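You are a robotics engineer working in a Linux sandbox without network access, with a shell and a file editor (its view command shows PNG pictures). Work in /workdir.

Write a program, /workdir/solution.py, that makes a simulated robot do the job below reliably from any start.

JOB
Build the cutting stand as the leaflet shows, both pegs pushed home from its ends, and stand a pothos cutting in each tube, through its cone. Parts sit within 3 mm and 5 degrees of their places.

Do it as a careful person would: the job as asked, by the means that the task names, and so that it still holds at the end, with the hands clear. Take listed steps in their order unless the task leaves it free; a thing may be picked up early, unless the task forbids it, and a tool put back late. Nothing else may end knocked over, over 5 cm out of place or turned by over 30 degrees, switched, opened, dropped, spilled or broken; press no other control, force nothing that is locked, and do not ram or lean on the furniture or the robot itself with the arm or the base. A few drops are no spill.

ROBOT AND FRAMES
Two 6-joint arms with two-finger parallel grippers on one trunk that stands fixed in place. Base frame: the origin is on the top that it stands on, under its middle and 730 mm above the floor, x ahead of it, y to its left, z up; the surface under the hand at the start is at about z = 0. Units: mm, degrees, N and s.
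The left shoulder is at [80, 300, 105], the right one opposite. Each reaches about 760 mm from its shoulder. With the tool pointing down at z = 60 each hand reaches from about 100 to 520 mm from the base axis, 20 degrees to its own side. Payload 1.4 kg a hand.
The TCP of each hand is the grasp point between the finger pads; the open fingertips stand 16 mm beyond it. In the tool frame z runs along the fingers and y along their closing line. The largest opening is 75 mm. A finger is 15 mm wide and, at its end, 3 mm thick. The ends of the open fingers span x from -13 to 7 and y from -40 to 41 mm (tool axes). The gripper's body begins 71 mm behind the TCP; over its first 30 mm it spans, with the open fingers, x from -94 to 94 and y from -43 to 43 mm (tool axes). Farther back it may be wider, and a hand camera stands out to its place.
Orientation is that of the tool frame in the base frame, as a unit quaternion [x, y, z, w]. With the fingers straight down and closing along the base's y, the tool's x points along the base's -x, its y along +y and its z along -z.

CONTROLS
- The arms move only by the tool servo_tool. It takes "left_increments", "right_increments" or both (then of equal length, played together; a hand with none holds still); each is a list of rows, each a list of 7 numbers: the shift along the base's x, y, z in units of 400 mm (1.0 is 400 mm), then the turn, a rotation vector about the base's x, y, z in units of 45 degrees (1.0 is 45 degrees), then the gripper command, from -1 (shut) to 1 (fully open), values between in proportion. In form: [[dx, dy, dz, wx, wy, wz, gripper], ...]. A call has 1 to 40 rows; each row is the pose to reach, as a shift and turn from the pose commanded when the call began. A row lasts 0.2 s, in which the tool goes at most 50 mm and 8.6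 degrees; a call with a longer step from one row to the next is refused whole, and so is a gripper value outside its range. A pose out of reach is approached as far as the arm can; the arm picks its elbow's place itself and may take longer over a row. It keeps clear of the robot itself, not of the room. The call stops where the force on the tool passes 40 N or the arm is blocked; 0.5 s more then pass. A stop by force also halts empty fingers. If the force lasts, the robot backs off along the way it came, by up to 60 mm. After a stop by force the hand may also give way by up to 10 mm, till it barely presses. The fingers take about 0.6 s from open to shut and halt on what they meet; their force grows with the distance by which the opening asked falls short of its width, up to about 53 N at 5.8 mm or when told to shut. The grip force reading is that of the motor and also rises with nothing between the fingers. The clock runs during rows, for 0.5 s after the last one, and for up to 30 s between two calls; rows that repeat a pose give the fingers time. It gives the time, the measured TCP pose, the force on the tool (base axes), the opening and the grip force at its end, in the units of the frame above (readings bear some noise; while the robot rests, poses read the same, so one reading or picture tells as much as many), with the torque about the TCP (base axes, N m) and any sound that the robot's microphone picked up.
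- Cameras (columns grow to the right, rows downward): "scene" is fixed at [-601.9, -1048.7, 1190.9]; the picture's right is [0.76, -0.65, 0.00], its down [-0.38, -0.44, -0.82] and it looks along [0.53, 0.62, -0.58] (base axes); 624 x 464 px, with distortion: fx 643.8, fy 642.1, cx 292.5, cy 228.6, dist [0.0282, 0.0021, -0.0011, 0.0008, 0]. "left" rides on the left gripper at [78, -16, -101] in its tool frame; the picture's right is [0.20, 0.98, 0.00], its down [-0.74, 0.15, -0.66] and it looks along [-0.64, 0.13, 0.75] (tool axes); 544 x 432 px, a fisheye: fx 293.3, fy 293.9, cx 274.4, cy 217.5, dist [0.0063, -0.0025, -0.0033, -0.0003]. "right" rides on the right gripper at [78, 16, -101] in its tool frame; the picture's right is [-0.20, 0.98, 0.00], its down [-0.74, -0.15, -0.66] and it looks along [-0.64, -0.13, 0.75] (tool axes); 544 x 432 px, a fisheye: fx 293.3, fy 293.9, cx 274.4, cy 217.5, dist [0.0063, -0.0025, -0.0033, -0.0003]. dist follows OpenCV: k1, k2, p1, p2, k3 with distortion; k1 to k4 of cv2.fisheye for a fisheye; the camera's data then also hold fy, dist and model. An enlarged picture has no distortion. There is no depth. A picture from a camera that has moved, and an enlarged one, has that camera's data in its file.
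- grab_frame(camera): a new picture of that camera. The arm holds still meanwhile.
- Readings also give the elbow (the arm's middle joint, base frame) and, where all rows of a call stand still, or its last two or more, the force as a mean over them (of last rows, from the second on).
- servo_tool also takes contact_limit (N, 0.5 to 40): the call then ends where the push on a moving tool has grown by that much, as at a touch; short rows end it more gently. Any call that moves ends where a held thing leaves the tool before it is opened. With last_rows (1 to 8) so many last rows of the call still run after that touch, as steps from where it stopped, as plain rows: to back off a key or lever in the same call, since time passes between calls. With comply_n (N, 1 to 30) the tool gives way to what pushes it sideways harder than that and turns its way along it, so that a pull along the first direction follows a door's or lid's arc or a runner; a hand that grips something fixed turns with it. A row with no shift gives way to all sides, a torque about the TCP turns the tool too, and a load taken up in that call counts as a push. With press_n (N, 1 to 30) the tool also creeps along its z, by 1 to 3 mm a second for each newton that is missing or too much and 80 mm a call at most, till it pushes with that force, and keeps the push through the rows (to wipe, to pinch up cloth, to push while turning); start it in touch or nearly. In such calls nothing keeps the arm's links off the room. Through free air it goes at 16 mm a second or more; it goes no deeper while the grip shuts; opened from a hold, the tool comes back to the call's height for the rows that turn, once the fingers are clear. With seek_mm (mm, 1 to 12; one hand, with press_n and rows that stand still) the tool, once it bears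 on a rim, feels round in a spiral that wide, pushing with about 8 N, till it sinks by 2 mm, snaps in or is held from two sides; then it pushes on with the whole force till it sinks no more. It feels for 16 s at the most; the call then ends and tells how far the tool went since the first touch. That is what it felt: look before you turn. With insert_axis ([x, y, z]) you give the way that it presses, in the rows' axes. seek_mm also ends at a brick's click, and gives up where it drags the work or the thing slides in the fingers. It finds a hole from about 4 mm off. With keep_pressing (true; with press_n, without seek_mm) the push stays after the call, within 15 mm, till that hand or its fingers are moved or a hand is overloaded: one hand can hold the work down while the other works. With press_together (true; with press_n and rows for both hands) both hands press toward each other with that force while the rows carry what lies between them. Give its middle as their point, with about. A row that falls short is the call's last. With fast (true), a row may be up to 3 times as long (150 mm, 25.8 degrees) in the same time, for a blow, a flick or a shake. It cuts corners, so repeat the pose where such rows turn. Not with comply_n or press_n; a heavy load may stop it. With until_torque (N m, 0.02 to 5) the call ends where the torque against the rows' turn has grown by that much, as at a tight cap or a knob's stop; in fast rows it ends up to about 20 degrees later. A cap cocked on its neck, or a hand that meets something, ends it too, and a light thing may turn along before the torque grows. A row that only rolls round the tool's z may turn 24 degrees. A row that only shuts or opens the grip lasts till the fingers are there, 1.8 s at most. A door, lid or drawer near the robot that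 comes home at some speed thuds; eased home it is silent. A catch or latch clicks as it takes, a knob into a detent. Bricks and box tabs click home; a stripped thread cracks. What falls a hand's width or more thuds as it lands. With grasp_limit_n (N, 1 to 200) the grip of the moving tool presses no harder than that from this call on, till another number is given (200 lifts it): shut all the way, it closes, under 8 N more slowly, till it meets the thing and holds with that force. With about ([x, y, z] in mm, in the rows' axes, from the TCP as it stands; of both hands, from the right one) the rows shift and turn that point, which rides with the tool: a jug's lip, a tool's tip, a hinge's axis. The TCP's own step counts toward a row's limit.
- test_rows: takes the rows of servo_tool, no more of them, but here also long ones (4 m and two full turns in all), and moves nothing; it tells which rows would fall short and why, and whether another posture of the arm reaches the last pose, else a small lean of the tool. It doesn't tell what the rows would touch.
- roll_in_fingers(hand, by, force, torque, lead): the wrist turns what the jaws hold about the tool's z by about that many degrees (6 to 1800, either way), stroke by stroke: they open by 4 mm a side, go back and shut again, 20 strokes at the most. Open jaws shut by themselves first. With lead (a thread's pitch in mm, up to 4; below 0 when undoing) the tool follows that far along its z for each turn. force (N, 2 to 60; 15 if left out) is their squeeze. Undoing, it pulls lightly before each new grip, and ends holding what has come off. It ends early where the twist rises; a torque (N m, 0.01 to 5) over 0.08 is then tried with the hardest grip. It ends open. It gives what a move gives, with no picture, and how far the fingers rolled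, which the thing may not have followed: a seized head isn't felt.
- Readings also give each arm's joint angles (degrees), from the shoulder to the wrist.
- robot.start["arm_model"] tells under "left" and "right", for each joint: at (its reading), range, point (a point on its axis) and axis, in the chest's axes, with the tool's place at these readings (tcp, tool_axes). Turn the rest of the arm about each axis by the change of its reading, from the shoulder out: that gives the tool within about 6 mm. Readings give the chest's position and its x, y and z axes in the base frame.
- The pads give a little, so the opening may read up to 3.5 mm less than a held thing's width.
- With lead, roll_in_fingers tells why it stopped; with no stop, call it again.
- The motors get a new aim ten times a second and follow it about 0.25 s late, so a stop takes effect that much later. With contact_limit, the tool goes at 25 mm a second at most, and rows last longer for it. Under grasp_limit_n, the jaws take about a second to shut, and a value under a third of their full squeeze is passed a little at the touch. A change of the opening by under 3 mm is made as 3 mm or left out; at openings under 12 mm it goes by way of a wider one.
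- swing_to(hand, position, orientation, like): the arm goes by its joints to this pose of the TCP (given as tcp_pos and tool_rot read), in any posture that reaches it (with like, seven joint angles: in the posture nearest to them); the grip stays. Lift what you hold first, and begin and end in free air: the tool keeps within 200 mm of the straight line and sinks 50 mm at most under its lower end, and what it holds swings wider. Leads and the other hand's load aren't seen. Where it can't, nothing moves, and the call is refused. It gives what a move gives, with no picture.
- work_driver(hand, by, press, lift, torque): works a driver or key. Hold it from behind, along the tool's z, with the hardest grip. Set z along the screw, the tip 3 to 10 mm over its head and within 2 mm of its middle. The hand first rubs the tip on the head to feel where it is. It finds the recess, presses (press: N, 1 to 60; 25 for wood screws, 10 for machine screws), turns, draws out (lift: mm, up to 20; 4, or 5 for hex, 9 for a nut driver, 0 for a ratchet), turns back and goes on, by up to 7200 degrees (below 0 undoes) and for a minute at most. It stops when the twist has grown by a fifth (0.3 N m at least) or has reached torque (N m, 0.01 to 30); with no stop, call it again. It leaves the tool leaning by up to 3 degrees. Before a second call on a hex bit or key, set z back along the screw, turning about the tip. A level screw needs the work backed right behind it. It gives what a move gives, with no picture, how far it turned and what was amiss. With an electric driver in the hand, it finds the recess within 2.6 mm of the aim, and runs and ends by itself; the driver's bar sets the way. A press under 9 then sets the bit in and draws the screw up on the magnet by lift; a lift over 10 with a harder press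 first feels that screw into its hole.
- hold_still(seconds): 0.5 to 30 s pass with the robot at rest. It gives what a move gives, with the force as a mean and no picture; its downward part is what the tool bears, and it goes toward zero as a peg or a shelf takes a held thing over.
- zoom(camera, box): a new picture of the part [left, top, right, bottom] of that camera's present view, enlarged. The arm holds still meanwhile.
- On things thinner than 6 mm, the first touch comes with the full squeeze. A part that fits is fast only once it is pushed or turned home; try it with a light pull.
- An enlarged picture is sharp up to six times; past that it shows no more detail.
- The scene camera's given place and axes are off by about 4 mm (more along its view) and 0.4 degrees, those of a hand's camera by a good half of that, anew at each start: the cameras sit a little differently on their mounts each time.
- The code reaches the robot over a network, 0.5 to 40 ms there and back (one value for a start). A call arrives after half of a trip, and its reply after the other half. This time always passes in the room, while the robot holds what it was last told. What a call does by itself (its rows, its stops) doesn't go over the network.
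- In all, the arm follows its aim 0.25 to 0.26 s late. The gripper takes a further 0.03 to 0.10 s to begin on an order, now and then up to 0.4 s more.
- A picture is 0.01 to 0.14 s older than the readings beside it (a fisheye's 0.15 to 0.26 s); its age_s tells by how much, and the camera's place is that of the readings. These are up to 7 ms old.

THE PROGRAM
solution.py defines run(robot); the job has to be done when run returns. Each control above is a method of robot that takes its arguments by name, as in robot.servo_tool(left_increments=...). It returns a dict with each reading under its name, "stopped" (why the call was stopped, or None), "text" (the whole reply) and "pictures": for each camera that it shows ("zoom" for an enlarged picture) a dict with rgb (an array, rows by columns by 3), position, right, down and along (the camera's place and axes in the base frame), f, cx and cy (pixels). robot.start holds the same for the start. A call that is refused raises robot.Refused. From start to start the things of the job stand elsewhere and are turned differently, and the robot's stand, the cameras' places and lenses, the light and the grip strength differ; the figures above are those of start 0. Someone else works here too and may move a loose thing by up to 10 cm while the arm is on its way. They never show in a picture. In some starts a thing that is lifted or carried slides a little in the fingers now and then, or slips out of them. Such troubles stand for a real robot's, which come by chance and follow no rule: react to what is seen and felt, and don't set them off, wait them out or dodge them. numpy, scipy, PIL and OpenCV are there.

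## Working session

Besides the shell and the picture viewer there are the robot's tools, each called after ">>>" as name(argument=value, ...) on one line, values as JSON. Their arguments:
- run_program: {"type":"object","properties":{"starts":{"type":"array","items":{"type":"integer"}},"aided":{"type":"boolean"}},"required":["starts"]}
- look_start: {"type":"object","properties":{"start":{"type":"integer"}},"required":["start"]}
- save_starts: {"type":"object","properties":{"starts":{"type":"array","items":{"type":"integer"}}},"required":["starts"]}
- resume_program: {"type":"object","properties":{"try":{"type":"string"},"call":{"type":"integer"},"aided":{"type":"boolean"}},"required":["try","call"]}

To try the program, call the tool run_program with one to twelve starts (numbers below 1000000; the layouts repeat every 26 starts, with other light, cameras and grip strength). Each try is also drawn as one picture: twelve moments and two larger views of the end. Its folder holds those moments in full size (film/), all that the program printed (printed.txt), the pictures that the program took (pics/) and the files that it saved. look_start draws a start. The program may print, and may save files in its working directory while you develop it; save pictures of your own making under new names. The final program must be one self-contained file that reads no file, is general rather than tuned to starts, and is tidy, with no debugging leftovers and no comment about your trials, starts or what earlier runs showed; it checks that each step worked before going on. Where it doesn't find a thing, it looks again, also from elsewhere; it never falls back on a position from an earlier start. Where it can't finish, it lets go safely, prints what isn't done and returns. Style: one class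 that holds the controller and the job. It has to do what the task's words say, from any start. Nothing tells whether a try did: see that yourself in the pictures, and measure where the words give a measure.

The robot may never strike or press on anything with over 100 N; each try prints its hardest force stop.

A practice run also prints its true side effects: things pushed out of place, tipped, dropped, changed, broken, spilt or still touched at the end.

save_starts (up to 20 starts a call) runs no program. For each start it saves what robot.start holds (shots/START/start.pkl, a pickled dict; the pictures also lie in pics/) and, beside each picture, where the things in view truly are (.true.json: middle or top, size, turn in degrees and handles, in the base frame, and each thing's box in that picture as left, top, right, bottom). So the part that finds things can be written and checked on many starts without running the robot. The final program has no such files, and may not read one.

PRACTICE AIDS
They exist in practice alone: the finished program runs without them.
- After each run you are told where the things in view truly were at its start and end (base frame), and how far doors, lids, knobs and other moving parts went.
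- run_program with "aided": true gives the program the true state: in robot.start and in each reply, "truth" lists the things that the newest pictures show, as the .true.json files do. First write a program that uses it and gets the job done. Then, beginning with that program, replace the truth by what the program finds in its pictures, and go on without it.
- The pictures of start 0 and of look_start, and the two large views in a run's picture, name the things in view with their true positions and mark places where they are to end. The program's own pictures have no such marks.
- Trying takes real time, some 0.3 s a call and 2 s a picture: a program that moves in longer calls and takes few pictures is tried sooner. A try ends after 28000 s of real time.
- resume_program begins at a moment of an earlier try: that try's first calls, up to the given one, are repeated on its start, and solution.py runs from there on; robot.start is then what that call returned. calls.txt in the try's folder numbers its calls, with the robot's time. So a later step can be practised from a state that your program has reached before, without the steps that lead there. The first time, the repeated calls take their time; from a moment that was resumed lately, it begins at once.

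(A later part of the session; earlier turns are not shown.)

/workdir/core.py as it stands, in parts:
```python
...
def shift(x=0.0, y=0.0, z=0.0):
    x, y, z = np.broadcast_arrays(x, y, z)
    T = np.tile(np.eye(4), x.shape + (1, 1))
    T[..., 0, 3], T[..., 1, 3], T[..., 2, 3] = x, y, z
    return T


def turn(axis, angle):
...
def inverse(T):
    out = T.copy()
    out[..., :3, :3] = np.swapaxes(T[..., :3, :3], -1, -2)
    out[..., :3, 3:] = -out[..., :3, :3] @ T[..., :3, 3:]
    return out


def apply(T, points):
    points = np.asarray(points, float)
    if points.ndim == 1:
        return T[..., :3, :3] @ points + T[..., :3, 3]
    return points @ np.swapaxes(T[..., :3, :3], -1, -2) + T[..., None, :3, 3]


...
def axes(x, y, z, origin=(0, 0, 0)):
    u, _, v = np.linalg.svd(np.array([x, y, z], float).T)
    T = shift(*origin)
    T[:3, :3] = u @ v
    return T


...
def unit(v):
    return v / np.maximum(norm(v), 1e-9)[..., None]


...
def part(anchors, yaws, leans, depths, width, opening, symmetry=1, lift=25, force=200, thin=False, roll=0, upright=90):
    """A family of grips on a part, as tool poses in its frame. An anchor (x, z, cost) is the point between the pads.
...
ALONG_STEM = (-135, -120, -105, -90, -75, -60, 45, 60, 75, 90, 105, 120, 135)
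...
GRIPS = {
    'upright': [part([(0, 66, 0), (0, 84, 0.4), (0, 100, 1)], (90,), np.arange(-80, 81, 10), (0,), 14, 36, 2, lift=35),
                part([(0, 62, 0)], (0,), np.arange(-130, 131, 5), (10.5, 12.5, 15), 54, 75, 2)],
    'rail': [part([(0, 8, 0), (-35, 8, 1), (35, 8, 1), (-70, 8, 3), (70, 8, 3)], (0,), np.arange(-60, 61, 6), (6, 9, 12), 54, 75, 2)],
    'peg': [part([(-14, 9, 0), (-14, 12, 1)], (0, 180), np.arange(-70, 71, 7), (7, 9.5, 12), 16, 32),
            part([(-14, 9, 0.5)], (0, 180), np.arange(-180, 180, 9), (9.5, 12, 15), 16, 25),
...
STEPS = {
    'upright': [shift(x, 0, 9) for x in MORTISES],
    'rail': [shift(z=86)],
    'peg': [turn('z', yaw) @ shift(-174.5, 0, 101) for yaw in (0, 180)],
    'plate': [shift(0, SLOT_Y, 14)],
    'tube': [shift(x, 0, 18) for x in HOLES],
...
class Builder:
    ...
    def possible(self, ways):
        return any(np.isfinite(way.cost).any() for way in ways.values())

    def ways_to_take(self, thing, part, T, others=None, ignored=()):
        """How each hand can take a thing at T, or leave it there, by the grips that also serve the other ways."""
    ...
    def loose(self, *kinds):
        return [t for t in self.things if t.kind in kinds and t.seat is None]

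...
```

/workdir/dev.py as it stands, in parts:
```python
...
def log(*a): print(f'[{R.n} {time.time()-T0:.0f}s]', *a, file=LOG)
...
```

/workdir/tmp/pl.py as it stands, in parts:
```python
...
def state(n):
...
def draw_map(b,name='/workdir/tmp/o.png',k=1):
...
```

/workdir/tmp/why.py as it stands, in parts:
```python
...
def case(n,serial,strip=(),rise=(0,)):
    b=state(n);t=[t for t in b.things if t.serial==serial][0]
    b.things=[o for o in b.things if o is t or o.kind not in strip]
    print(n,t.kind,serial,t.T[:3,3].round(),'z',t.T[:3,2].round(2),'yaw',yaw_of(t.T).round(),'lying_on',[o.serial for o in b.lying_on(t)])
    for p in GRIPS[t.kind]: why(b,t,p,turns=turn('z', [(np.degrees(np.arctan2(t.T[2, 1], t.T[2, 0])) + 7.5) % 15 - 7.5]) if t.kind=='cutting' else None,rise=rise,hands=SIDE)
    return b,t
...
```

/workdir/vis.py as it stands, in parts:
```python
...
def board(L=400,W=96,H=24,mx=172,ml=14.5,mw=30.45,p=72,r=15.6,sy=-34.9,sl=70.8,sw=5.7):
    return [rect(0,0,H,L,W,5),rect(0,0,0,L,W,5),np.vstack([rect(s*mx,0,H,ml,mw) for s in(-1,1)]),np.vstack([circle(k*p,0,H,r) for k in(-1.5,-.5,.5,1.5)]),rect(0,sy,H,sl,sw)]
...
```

View /workdir/tmp/o.png

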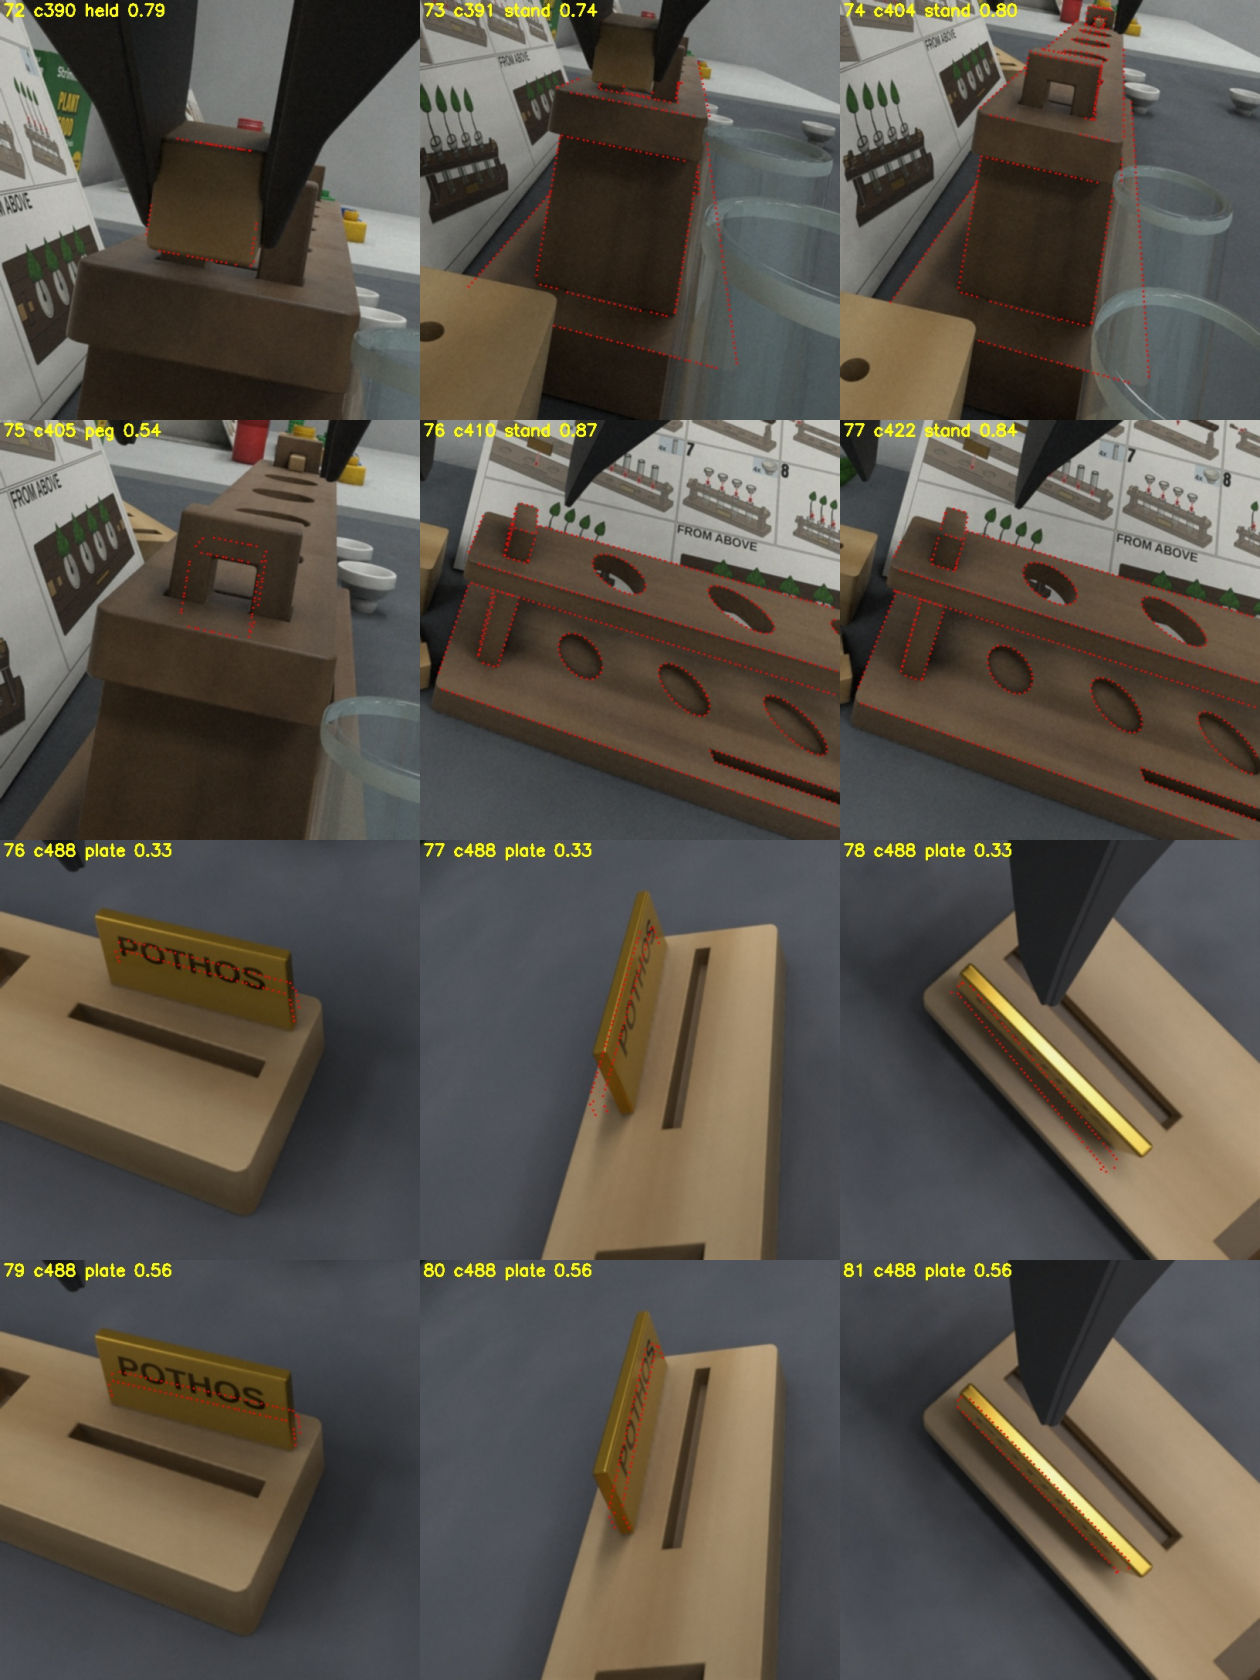

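```bash
cd /workdir/tmp; grep CHECKPOINT ../runs/036_start218/log.txt | tail -1; cat > w1.py <<'EOF'
from why import *
import subprocess
n=subprocess.check_output('grep CHECKPOINT ../runs/036_start218/log.txt | tail -1',shell=True).decode().split()[-1]
b,t=case(n,14)
im=draw_map(b,None,2);cv2.imwrite('o.png',im[200:1100,800:2000])
EOF
python3 w1.py 2>&1 | cut -c1-260 | sed 's/np.float64//g'; grep -h -E "left_to_go|=== take peg|mount === peg" ../runs/036_*/log.txt ../runs/035_*/log.txt | awk '/take peg/{p=1} p&&/left_to_go/{v=$4} /mount === peg/{printf "%s ", v; p=0}'
```

```text
[484 1233s] CHECKPOINT peg call 484 218_1105.3
218_1105.3 peg 14 [447.  69.  15.] z [-0.2 -0.1 -1. ] yaw 27.0 lying_on []
   left 0 no reach; best slack None [ -17.   nan   nan   nan   34. -149.] reachable but low None
   right 0 no reach; best slack None [ 40.  nan  nan  nan -10. 173.] reachable but low None
   left 0 37 reach; ok 0 [('tube17', (-8.0), 'lean', 126, 'at', [-26.0, 0.0, 0.0]), ('tube17', (-8.4), 'lean', 135, 'at', [-25.0, 0.0, -2.0]), ('board1', (-8.6), 'lean', 108, 'at', [-28.0, 0.0, 4.0])]
   right 0 15 reach; ok 0 [('floor', (-8.6), 'lean', 108, 'at', [-28.0, 0.0, 4.0]), ('floor', (-10.3), 'lean', 108, 'at', [-25.0, 0.0, 5.0]), ('tube17', (-10.8), 'lean', 117, 'at', [-27.0, 0.0, 2.0])]
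   left 0 4 reach; ok 0 [('tube17', (-17.1), 'lean', 153, 'at', [-0.0, -8.0, -11.0]), ('upright7', (-18.8), 'lean', 171, 'at', [-0.0, -3.0, -13.0]), ('tube17', (-18.8), 'lean', 162, 'at', [-0.0, -6.0, -12.0])]
   right 0 no reach; best slack -99.0 [ 47.  nan  nan  nan  -5. -71.] reachable but low None
   left 0 no reach; best slack None [ -16.   nan   nan   nan   33. -151.] reachable but low None
   right 0 no reach; best slack None [ 40.  nan  nan  nan -10. 173.] reachable but low None
13.1 9.5 10.5 13.5 16.8 19.8 17.1 14.5 14.7 12.6 17.4 17.4 13.9 17.2 13.7 16.9 16.8 12.8 15.8 11.6 14.6 13.0 10.8 14.5 14.6 16.5 12.7 10.9 17.3 13.3 15.6 17.0 16.9 17.2 11.2 16.3 16.9 17.4 
```

View /workdir/tmp/o.png

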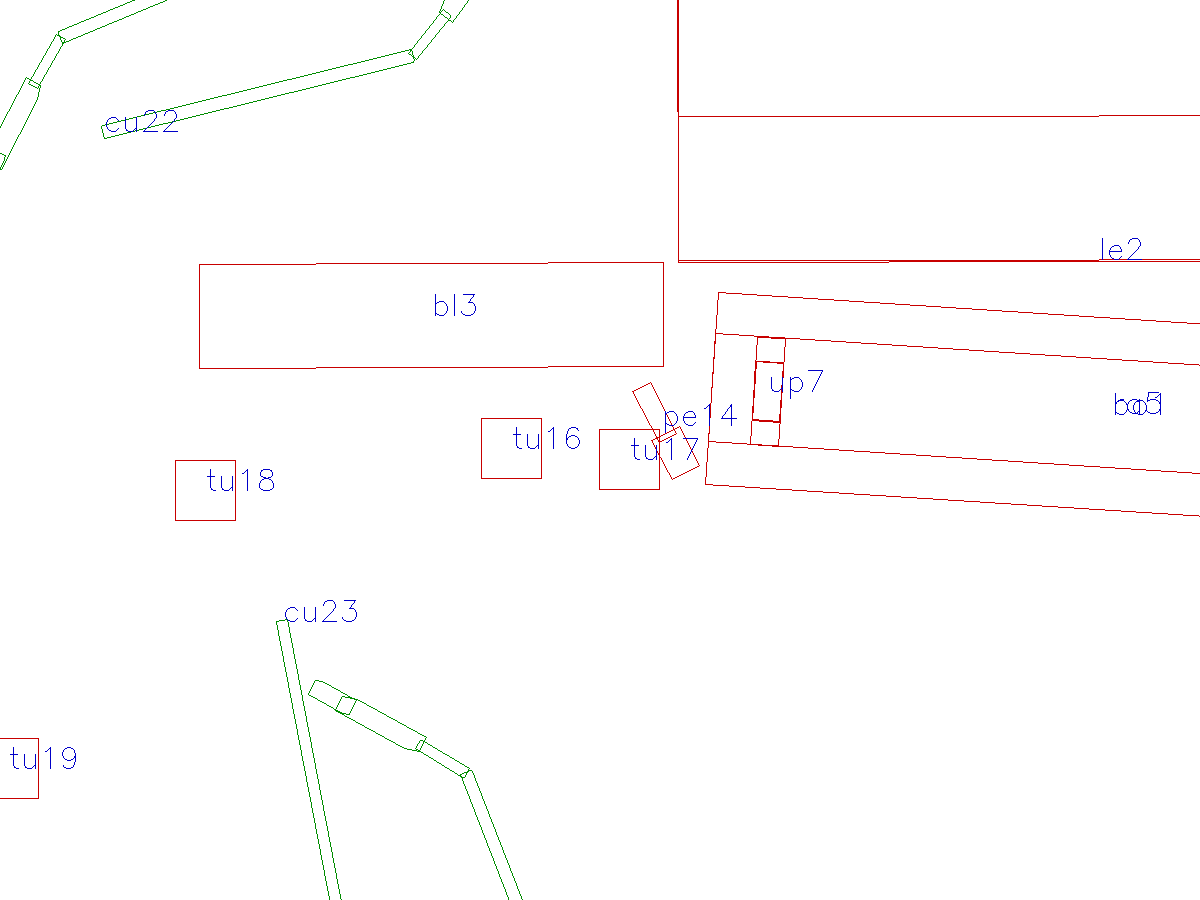

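```bash
cd /workdir/tmp; cat > sk.py <<'EOF'
from pl import *
def topple(T):
    # roll about the foot-leaf side line into the flat rest
    side=unit(np.cross(T[:3,2],(0,0,1)));ls=np.sign(side@T[:3,1]);top=-ls*side
    z=unit(T[:3,2]*(1,1,0)*160+top*20);s=unit(np.cross(z,(0,0,1)))*ls
    y=unit(s+(0,0,1));return axes(np.cross(y,z),y,z,(*T[:2,3],2.7))
def roll(T): return np.degrees(np.arctan2(T[2,1],abs(T[2,0])))
def built(n):
    b=state(n)
    for kind,seats in STEPS.items():
        if kind=='cutting': break
        for t,s in zip(b.loose(kind),seats): t.T=b.board.T@s;t.seat=s;t.host=b.board
    return b
if __name__=='__main__':
  for n in sys.argv[1:]:
    try: b=built(n)
    except Exception as e: print(n,e);continue
    out=[]
    for t in b.loose('cutting'):
        if t.host or abs(roll(t.T))>25 and t.T[2,2]>.05: continue
        T0=t.T;t.T=topple(T0) if T0[2,2]>.05 else T0
        others=[o for o in b.loose('cutting') if o is not t]
        def ok(T,zs=None):
            return any(b.possible(b.ways_to_take(t,p,T,ignored=others)) for p in GRIPS['cutting'])
        if not ok(t.T):
            r=[]
            for z in (30,140):
                P=shift(*apply(t.T,(0,0,z)));part_=part([(0,z,0)],np.arange(0,360,15),ALONG_STEM,(9,13.5),6,15,lift=30,thin=True)
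                r.append(next((d for d in (15,-15,30,-30,45,-45,60,-60) if b.possible(b.ways_to_take(t,part_,P@turn('z',d)@inverse(P)@t.T,ignored=others))),None))
            out.append((t.serial,apply(t.T,[(0,0,0),(0,0,160)])[:,:2].round().astype(int).tolist(),r))
        t.T=T0
    print(n,out,flush=True)
EOF
(python3 sk.py 0 1 2 3 4 5 6 7 8 9 10 11 12 > a.txt &  python3 sk.py 13 14 15 16 17 18 19 20 21 22 23 24 25 > b.txt; wait); cat a.txt b.txt
```

```text
0 []
1 [(21, [[696, 396], [729, 553]], [None, None]), (23, [[539, 541], [535, 381]], [None, None])]
2 []
3 []
4 []
5 [(16, [[650, 391], [596, 542]], [-45, -45])]
6 []
7 []
8 []
9 []
10 [(20, [[701, 220], [659, 374]], [None, -60]), (22, [[594, 347], [612, 188]], [15, 15])]
11 [(17, [[678, 352], [613, 498]], [None, -45]), (18, [[679, 178], [656, 336]], [None, -60])]
12 []
13 []
14 [(16, [[616, 410], [615, 570]], [-30, -30])]
15 []
16 [(17, [[355, -268], [356, -108]], [-30, -30])]
17 []
18 [(20, [[580, 41], [696, 151]], [-60, -30]), (22, [[553, 53], [571, 212]], [15, 15])]
19 []
20 []
21 [Errno 2] No such file or directory: '/workdir/tmp/st/21.pkl'
22 []
23 [(22, [[476, 174], [627, 229]], [45, -15])]
24 []
25 [(19, [[638, 252], [620, 411]], [60, -30])]
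```

```bash
cd /workdir; cat dev_c.py; ls runs | grep -E "^0(29|30|31)"; for f in runs/030_*/log.txt runs/031_*/log.txt; do echo $f; grep -E "EXP|TRY|trial" $f | head -3 | cut -c1-200; done | head -30
```

```text
STARTS = [104, 108, 112, 111, 113, 130, 134, 138, 131]
PROT = {'L5': [(22, 5), (0, 5)], 'L3': [(22, 3), (0, 3)], 'P4': [(22, 200), (4.0, 200)], 'P8-3.5': [(22, 200), (8, 200), (3.5, 200)],
        'P1.5': [(22, 200), (1.5, 200)], 'L9': [(22, 9), (0, 9)]}
PLAN = [('L5', 'P4', 'P8-3.5'), ('L3', 'P4', 'P1.5'), ('L5', 'P8-3.5', 'L9'), ('L9', 'L3', 'P1.5'), ('L5', 'P4', 'P1.5'),
        ('L3', 'P8-3.5', 'L9'), ('L5', 'P4', 'P8-3.5'), ('L3', 'P1.5', 'L9'), ('L5', 'L3', 'P8-3.5')]
def run(robot):
    b = begin(robot); b.survey(); b.searching = False
    plan = list(PLAN[STARTS.index(START)]); plan.insert(2, 'mix')
    out = open('grips.txt', 'w', buffering=1); rng = np.random.default_rng(START)
    def ask(h, a, limit, moving=False):
        t = R.t; b.arms[h].asked = a; g = 2 * a / 75 - 1
        rows = [[0, 0, (0.3 * (k % 2 == 0) / 400) * moving, 0, 0, 0, g] for k in range(4)]
        b.take_reply(b.robot.servo_tool(**{h + '_increments': rows}, grasp_limit_n=limit))
        return f"{a:.1f} {limit} {int(moving)} {b.arms[h].opening} {b.reply[h + '_finger_force']} {R.t - t:.1f} {int(bool(b.reply['stopped']))}"
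    for t in sorted(b.loose('cutting'), key=lambda t: t.T[0, 3]):
        try:
            if b.lying_on(t): continue
            b.measured(t)
            m = b.cheapest(b.plan_direct(t, s) for s in STEPS['cutting'][1:3]) or b.plan_aside(t)
            if not m: log('=== no move'); continue
            h, arm = m.hand, b.arms[m.hand]; name = plan.pop(0)
            log('=== take', t.serial, name, desc(b, m))
            b.hover(m, t.T @ m.grip); b.find_again(h, t); b.close_in(m, t.T @ m.grip)
            forces = []
            for k in range(90 if name == 'mix' else 12):
                if name == 'mix':
                    limit = int(rng.choice([200, 200, 7])); s = float(rng.choice([22, 15, 12, 9, 7.5]))
                    r = [ask(h, s, limit), ask(h, float(rng.uniform(1, 4.6)), limit, rng.random() < 0.35)]
                else: r = [ask(h, *p) for p in PROT[name]]
                print(name, ' | '.join(r), file=out); forces.append(round(b.reply[h + '_finger_force']))
            ask(h, 22, 200); b.let_go(h, 22, m.take.way)
            print(name, apply(t.T, (0, 25, 112))[:2].round(), forces if name != 'mix' else '')
        except RuntimeError as x:
            log('=== TROUBLE', x); print(x); t.lost = False
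    b.finish()
029_start104
029_start108
029_start111
029_start112
029_start113
029_start130
029_start131
029_start134
029_start138
030_start111
031_start111
runs/030_*/log.txt
runs/031_*/log.txtgrep: runs/030_*/log.txt: No such file or directory
grep: runs/031_*/log.txt: No such file or directory
```

```bash
cd /workdir; ls runs/030_start111 runs/031_start111 | head -20; for r in 030 031; do for f in runs/${r}_start111/*.txt; do echo $f; wc -l $f; done; done; head -c 2500 runs/030_start111/printed.txt; echo; head -c 3500 runs/031_start111/printed.txt
```

```text
runs/030_start111:
calls.txt
film
film.png
g.txt
printed.txt
solution.py

runs/031_start111:
calls.txt
film
film.png
g.txt
printed.txt
solution.py
runs/030_start111/calls.txt
510 runs/030_start111/calls.txt
runs/030_start111/g.txt
6 runs/030_start111/g.txt
runs/030_start111/printed.txt
0 runs/030_start111/printed.txt
runs/031_start111/calls.txt
541 runs/031_start111/calls.txt
runs/031_start111/g.txt
7 runs/031_start111/g.txt
runs/031_start111/printed.txt
0 runs/031_start111/printed.txt
```

```bash
cd /workdir; cat runs/029_*/grips.txt | python3 -c "
import sys,numpy as np
R=[]
for l in sys.stdin:
    n=l.split()[0];last=l.split('|')[-1].split()
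    if n!='mix' and '|' in l: pass
    a,lim,mv,o,f,dt,st=map(float,last[-7:]);prev=l.split('|')[-2].split()[-7:]
    R.append((n,a,lim,mv,o,f,float(prev[0])))
for n in sorted({r[0] for r in R}):
    F=np.array([r[5] for r in R if r[0]==n]);print(n,len(F),np.percentile(F,[5,25,50,75,95]).round(1),(F>12).sum())
M=np.array([r[1:] for r in R if r[0]=='mix'])
for lim in (7,200):
  for lo,hi in ((1,2),(2,3),(3,3.5),(3.5,4),(4,4.3),(4.3,4.7)):
    m=M[(M[:,1]==lim)&(M[:,0]>=lo)&(M[:,0]<hi)];print(lim,lo,hi,len(m),np.percentile(m[:,4],[5,25,50,75,95]).round(1) if len(m) else '',(m[:,4]>20).sum())
"
```

```text
L3 60 [ 3.3  5.9  6.8  7.4 19.2] 8
L5 60 [0.  4.3 7.1 8.1 9.5] 2
L9 48 [ 0.   9.5 10.5 10.9 30.6] 9
P1.5 36 [ 5.4 12.4 13.6 15.3 17.2] 27
P4 48 [ 0.1  0.8  3.4  4.6 30.8] 3
P8-3.5 60 [ 0.1  0.2  3.8  5.6 49. ] 4
mix 810 [ 0.   0.   0.1  7.  52.7] 142
7 1 2 59 [ 0.   0.1  7.6 17.4 31.6] 10
7 2 3 76 [ 0.   0.1  0.8 12.2 52.8] 16
7 3 3.5 36 [0.  0.  0.1 0.3 4.5] 0
7 3.5 4 38 [0.  0.  0.1 1.2 4.3] 0
7 4 4.3 16 [0.  0.1 0.1 1.  3.5] 0
7 4.3 4.7 27 [0.  0.  0.1 0.1 0.5] 0
200 1 2 136 [ 0.   0.1 39.3 47.4 58.8] 69
200 2 3 170 [ 0.   0.   0.1  6.1 52.8] 19
200 3 3.5 76 [0.  0.  0.1 1.9 7.7] 3
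200 3.5 4 83 [0.  0.  0.1 0.2 4.9] 1
200 4 4.3 44 [0.  0.  0.1 0.2 2.6] 1
200 4.3 4.7 49 [0.  0.  0.1 0.1 1. ] 0
```

```bash
cd /workdir; cat runs/030_start111/g.txt | cut -c1-900; echo; cat runs/031_start111/g.txt | cut -c1-900; tail -22 runs/031_start111/solution.py | cut -c1-220
```

```text
5.0 4 4.7/3.1/1.6 5.4/0.0/6.1 5.0/0.3/1.5 4.7/3.3/1.5 5.3/0.0/1.5 4.9/0.8/1.6 5.9/0.1/1.6 5.8/0.1/1.5 5.5/0.1/1.5 5.0/1.2/1.5 4.7/3.0/1.6 5.4/0.0/1.6 5.0/0.9/1.5 6.0/0.0/1.5 5.9/0.0/1.5
4.6 4 4.6/4.5/1.2![4.6/3.6/1.0 4.6/3.1/1.4 4.6/3.3/1.3] 4.6/1.4/1.8 5.2/0.0/1.6 4.8/2.2/1.5 4.6/5.2/1.0![4.6/4.0/1.1 4.4/4.0/1.3 4.4/3.1/1.3] 5.0/1.3/6.1 4.7/3.3/1.5![4.6/3.0/1.1 4.6/3.5/1.3 4.6/2.7/1.3] 4.6/2.6/2.1 4.6/2.2/1.7 5.2/0.0/1.6 4.8/2.1/1.6 4.6/4.6/1.5 4.6/1.8/1.7 5.2/0.0/1.5 4.8/2.1/1.6 4.6/4.4/1.6 4.6/1.6/1.7 4.6/1.5/1.7 5.2/0.0/1.7 4.8/2.1/1.6 4.6/5.4/1.6 4.6/1.6/1.7 5.2/0.1/1.5 4.8/2.0/1.5 4.6/4.8/1.6
4.0 1 4.6/7.9/1.0 3.0/45.4/1.1[2.5/43.6/1.1 2.5/42.9/1.3 2.4/42.9/1.3] 4.9/0.1/0.9 3.8/1.4/0.9 4.0/1.3/1.0 4.1/0.0/1.0 4.2/0.2/5.5 4.3/0.1/0.9 4.7/0.1/0.7 3.8/1.6/1.1 3.8/1.6/1.0 3.8/0.5/0.9 4.0/0.7/0.9 4.1/0.8/0.9 4.2/0.2/5.5 4.3/0.0/1.0 4.7/0.1/0.9 3.7/2.1/0.9 3.8/1.5/0.7 3.8/1.3/0.8 4.0/1.2/1.0 4.1/0.3/0.9 4.2/0.2/5.5 4.3/0.0/0.9 4.7/0.1/1.0
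3.0 1 2.3/52.0/1.7[2.3/52.5/1.0 2.3/52.4/1.3 2.3/52.6/1.4] 3.4/4.1/1.4 3.5/4.0/1.0 3.4/2.0/1.6![3.5/3.2/1.0 3.5/3.1/1.4 3.5/3.4/1.3] 3.4/0.8/1.3 3.5/1.6/0.9![2.3/51.7/1.0 2.3/52.1/1.4 2.2/51.7/1.3] 3.4/4.7/0.9 3.5/4.5/1.0 3.6/1.8/1.0![2.4/52.2/1.1 3.5/2.7/1.3 3.5/3.5/1.3] 3.6/1.5/1.0![2.2/51.6/1.1 2.2/51.8/1.3 2.2/52.1/1.3] 3.4/5.1/0.9 3.5/4.0/0.7 3.7/1.4/0.9![3.8/0.3/1.1 2.3/52.2/1.3 2.3/52.4/1.4] 2.8/0.0/0.9 3.4/0.0/0.9 2.8/0.0/0.9 3.4/0.1/1.0 2.9/0.0/1.0 3.8/0.0/0.9 3.6/0.0/0.9 3.2/0.1/0.9 2.3/0.1/1.0 2.8/0.1/1.0 3.4/0.1/0.9 2.6/0.1/0.9
3.0 4 3.2/0.1/1.3 2.4/0.0/1.6 2.9/0.1/1.6 3.7/0.1/1.5 3.4/0.0/1.5 2.9/0.1/1.3 3.7/0.1/1.6 3.4/0.1/1.6 2.8/0.0/1.5 3.7/0.0/1.5 3.4/0.0/1.5 2.8/0.1/1.6 3.5/0.1/1.6 3.1/0.2/1.5 2.2/0.0/1.5 2.4/0.1/1.5 2.8/0.1/1.6 3.4/0.1/1.6 2.9/0.2/1.5 3.7/0.1/1.5 3.4/0.0/1.5 2.9/0.1/1.6 3.7/0.1/1.6 3.5/0.1/1.5 2.9/0.0/1.5
2.2 4 1.8/0.0/1.5 1.6/0.1/1.6 1.3/0.0/1.6 2.6/0.0/1.5 3.1/0.0/1.5 2.3/0.0/1.5 2.6/0.0/1.6 3.1/0.1/1.6 2.3/0.0/1.5 2.5/0.0/1.5 3.0/0.1/1.3 2.2/0.1/1.6 2.2/0.1/1.6 2.4/0.1/1.5 2.8/0.0/1.5 1.6/0.1/1.5 1.2/0.1/1.6 2.4/0.0/1.6 2.8/0.1/1.5 1.6/0.0/1.5

4.8 15 15.1>4.7/3.1/1.6 14.6>4.6/1.9/1.8 14.5>5.0/0.2/6.1 15.1>4.7/2.9/1.5 14.6>5.5/0.0/1.3 15.5>5.0/0.1/6.2 15.1>4.7/3.4/1.6 14.6>5.4/0.1/1.6 15.4>5.0/1.3/6.1 15.0>4.7/3.8/1.5 14.6>5.4/0.1/1.5 15.4>5.0/0.9/1.6 15.0>4.6/3.9/1.6 14.6>5.3/0.0/1.5 15.4>4.9/1.5/1.5 14.9>5.8/0.1/1.5 14.8>5.6/0.1/1.6 14.6>5.0/0.0/6.2 15.1>4.8/2.9/1.5 14.8>5.5/0.0/1.5 14.5>5.0/0.6/1.3 15.1>4.7/3.1/1.6 14.6>5.4/0.2/1.8 15.4>5.0/1.0/6.1 15.0>4.7/3.4/1.5
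4.6 22 21.7>5.4/0.1/1.5 22.4>5.0/0.7/6.2 22.0>4.7/3.7/1.4! 21.7>5.3/0.0/1.6 22.3>4.9/0.6/6.1 21.8>4.6/4.9/1.1! 21.6>5.2/0.0/1.6 22.2>4.8/1.7/1.6 21.8>4.6/4.2/1.1! 21.6>5.2/0.0/1.5 22.2>4.8/1.9/1.5 21.8>4.6/4.6/1.6 21.5>4.4/0.9/1.8 22.4>4.9/0.5/6.1 21.8>4.6/3.8/1.5 21.5>5.0/0.0/1.3 22.0>4.6/2.3/1.6 21.6>5.2/0.1/1.6 22.2>4.7/1.9/1.6 21.7>5.4/0.1/1.5 22.4>4.9/0.3/6.1 21.8>4.6/3.8/1.6 21.5>5.0/0.1/1.6 22.0>4.6/2.8/1.6 21.6>5.2/0.2/1.5
4.6 9 8.4>4.7/2.3/1.5 9.4>4.9/1.3/1.6 9.8>5.5/0.1/2.0 9.1>4.6/4.1/1.8 8.9>5.4/0.1/1.7 8.8>4.4/4.3/1.9 8.8>4.6/4.2/1.6 8.9>4.8/0.9/1.6 9.7>5.2/0.0/1.8 8.3>5.5/0.0/1.3 9.0>4.6/3.0/1.5 9.2>4.7/2.5/1.5 9.4>5.0/0.0/2.0 9.8>4.6/3.7/1.6 9.1>4.7/2.6/1.9! 9.4>4.6/4.4/1.6 8.9>5.4/0.0/1.8 8.6>4.8/2.1/1.7 9.5>4.6/4.1/1.7 9.1>4.6/2.0/1.5 8.9>4.9/0.7/6.2 9.7>4.6/2.1/1.6 8.9>4.6/3.5/1.7 9.2>4.7/2.5/2.1! 9.4>4.8/1.1/6.1
4.4 15 14.8>4.6/4.2/1.3! 14.5>4.4/2.3/1.7 15.4>4.4/2.1/1.8 15.5>4.6/1.9/1.8 15.5>4.6/2.2/1.7 15.5>4.4/1.8/1.7 15.4>4.4/1.9/1.3 15.4>4.4/1.9/1.8 15.4>4.6/1.5/1.8 15.5>4.4/1.7/1.7 15.4>4.4/1.7/1.7 15.4>4.6/2.3/1.7 15.5>4.6/2.4/1.8 15.5>4.6/2.0/1.8 15.5>4.6/1.9/1.7 15.5>4.4/2.2/1.7 15.5>4.6/2.1/1.7 15.5>4.6/1.6/1.8 15.5>4.6/2.2/1.8 15.5>4.4/1.5/1.7 15.4>4.6/2.2/1.7 15.5>4.4/1.6/1.3 15.4>4.9/0.3/6.2 14.9>4.6/3.8/1.4! 14.5>4.6/2.0/1.7
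carry 4.7/3.8/1.1! 4.6/2.4/2.5 4.6/2.7/3.1 4.6/2.4/3.2 4.6/2.5/3.1 4.6/2.5/3.2 4.6/3.0/3.1 4.6/2.2/3.1 4.6/2.7/3.2 4.6/2.9/3.1 4.6/2.5/3.1 4.6/2.8/3.2 4.6/2.3/3.1 4.6/2.2/3.2 4.6/2.1/3.1 4.6/3.1/3.1 4.6/2.7/3.2 4.6/3.2/3.1 4.6/2.9/3.2 4.6/2.7/3.1 4.6/2.9/3.2 4.6/1.9/3.1 4.6/2.9/2.6 4.6/2.8/2.5 4.4/1.9/2.5
carry 4.7/6.0/1.5! 4.6/4.2/2.5 4.4/4.9/3.2 4.4/4.1/3.1 4.4/3.9/3.1 4.4/3.8/3.2 4.4/4.8/3.1 4.4/3.9/3.2 4.4/4.5/3.1 4.4/4.6/3.2 4.4/4.4/3.1 4.4/3.9/3.1 4.4/3.8/3.2 4.4/4.2/3.1 4.4/4.4/3.1 4.4/4.8/3.2 4.4/4.3/3.1 4.4/3.8/3.2 4.4/4.0/3.1 4.4/4.4/3.2 4.4/4.3/3.1 4.4/4.2/3.1 4.4/4.2/2.5 4.4/4.1/2.6 4.4/3.9/2.6
carry 4.6/4.4/1.5 4.4/3.8/2.6 4.4/3.0/3.1 4.4/3.2/3.2 4.4/3.2/3.1 4.4/3.6/3.1 4.4/3.1/3.2 4.4/2.9/3.1 4.4/3.2/3.2 4.4/3.2/3.1 4.4/3.6/3.1 4.4/3.1/3.2 4.4/2.9/3.1 4.4/3.6/3.2 4.4/3.0/3.1 4.4/3.2/3.1 4.4/3.1/3.2 4.4/3.2/3.1 4.4/3.1/3.2 4.4/3.4/3.1 4.4/3.2/3.1 4.4/3.7/3.2 4.4/3.2/2.6 4.4/3.2/2.5 4.4/3.0/2.5
        dt = r['time_s'] - T[0]; T[0] = r['time_s']
        return f"{r[h + '_grip_width']}/{r[h + '_finger_force']}/{dt:.1f}{'!' if r['stopped'] else ''}"
    def ask(a, moves=np.zeros((4, 3))):
        r = robot.servo_tool(**{h + '_increments': [[*(np.array(m) / 400), 0, 0, 0, 2 * a / 75 - 1] for m in moves]})
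        return show(r), r[h + '_finger_force'], r
    for a, s0, reps in ((4.8, 15, 25), (4.6, 22, 25), (4.6, 9, 25), (4.4, 15, 25)):
        line = []
        for k in range(reps):
            o = ask(s0)[2][h + '_grip_width']; s, f, _ = ask(a); line.append(f'{o}>{s}')
        print(a, s0, ' '.join(line), file=out)
    for rep in range(3):
        for k in range(20):
            ask(15); s, f, r = ask(4.6)
            if f > (3.5, 2.0, 4.2)[rep]: break
        line = [s, ask(4.6, [(0, 0, 4 * k) for k in range(1, 11)])[0]]
        for k in range(20):
            line.append(ask(4.6, list(rng.normal(size=(12, 3)) * 4) + [(0, 0, 0)])[0])
        for k in range(3):
            s, f, r = ask(4.6, [(0, 0, 0)]); d = home - r[h + '_tcp_pos']
            line.append(ask(4.6, [d * k / 10 for k in range(1, 11)])[0])
        print('carry', ' '.join(line), file=out)
    ask(22)
```

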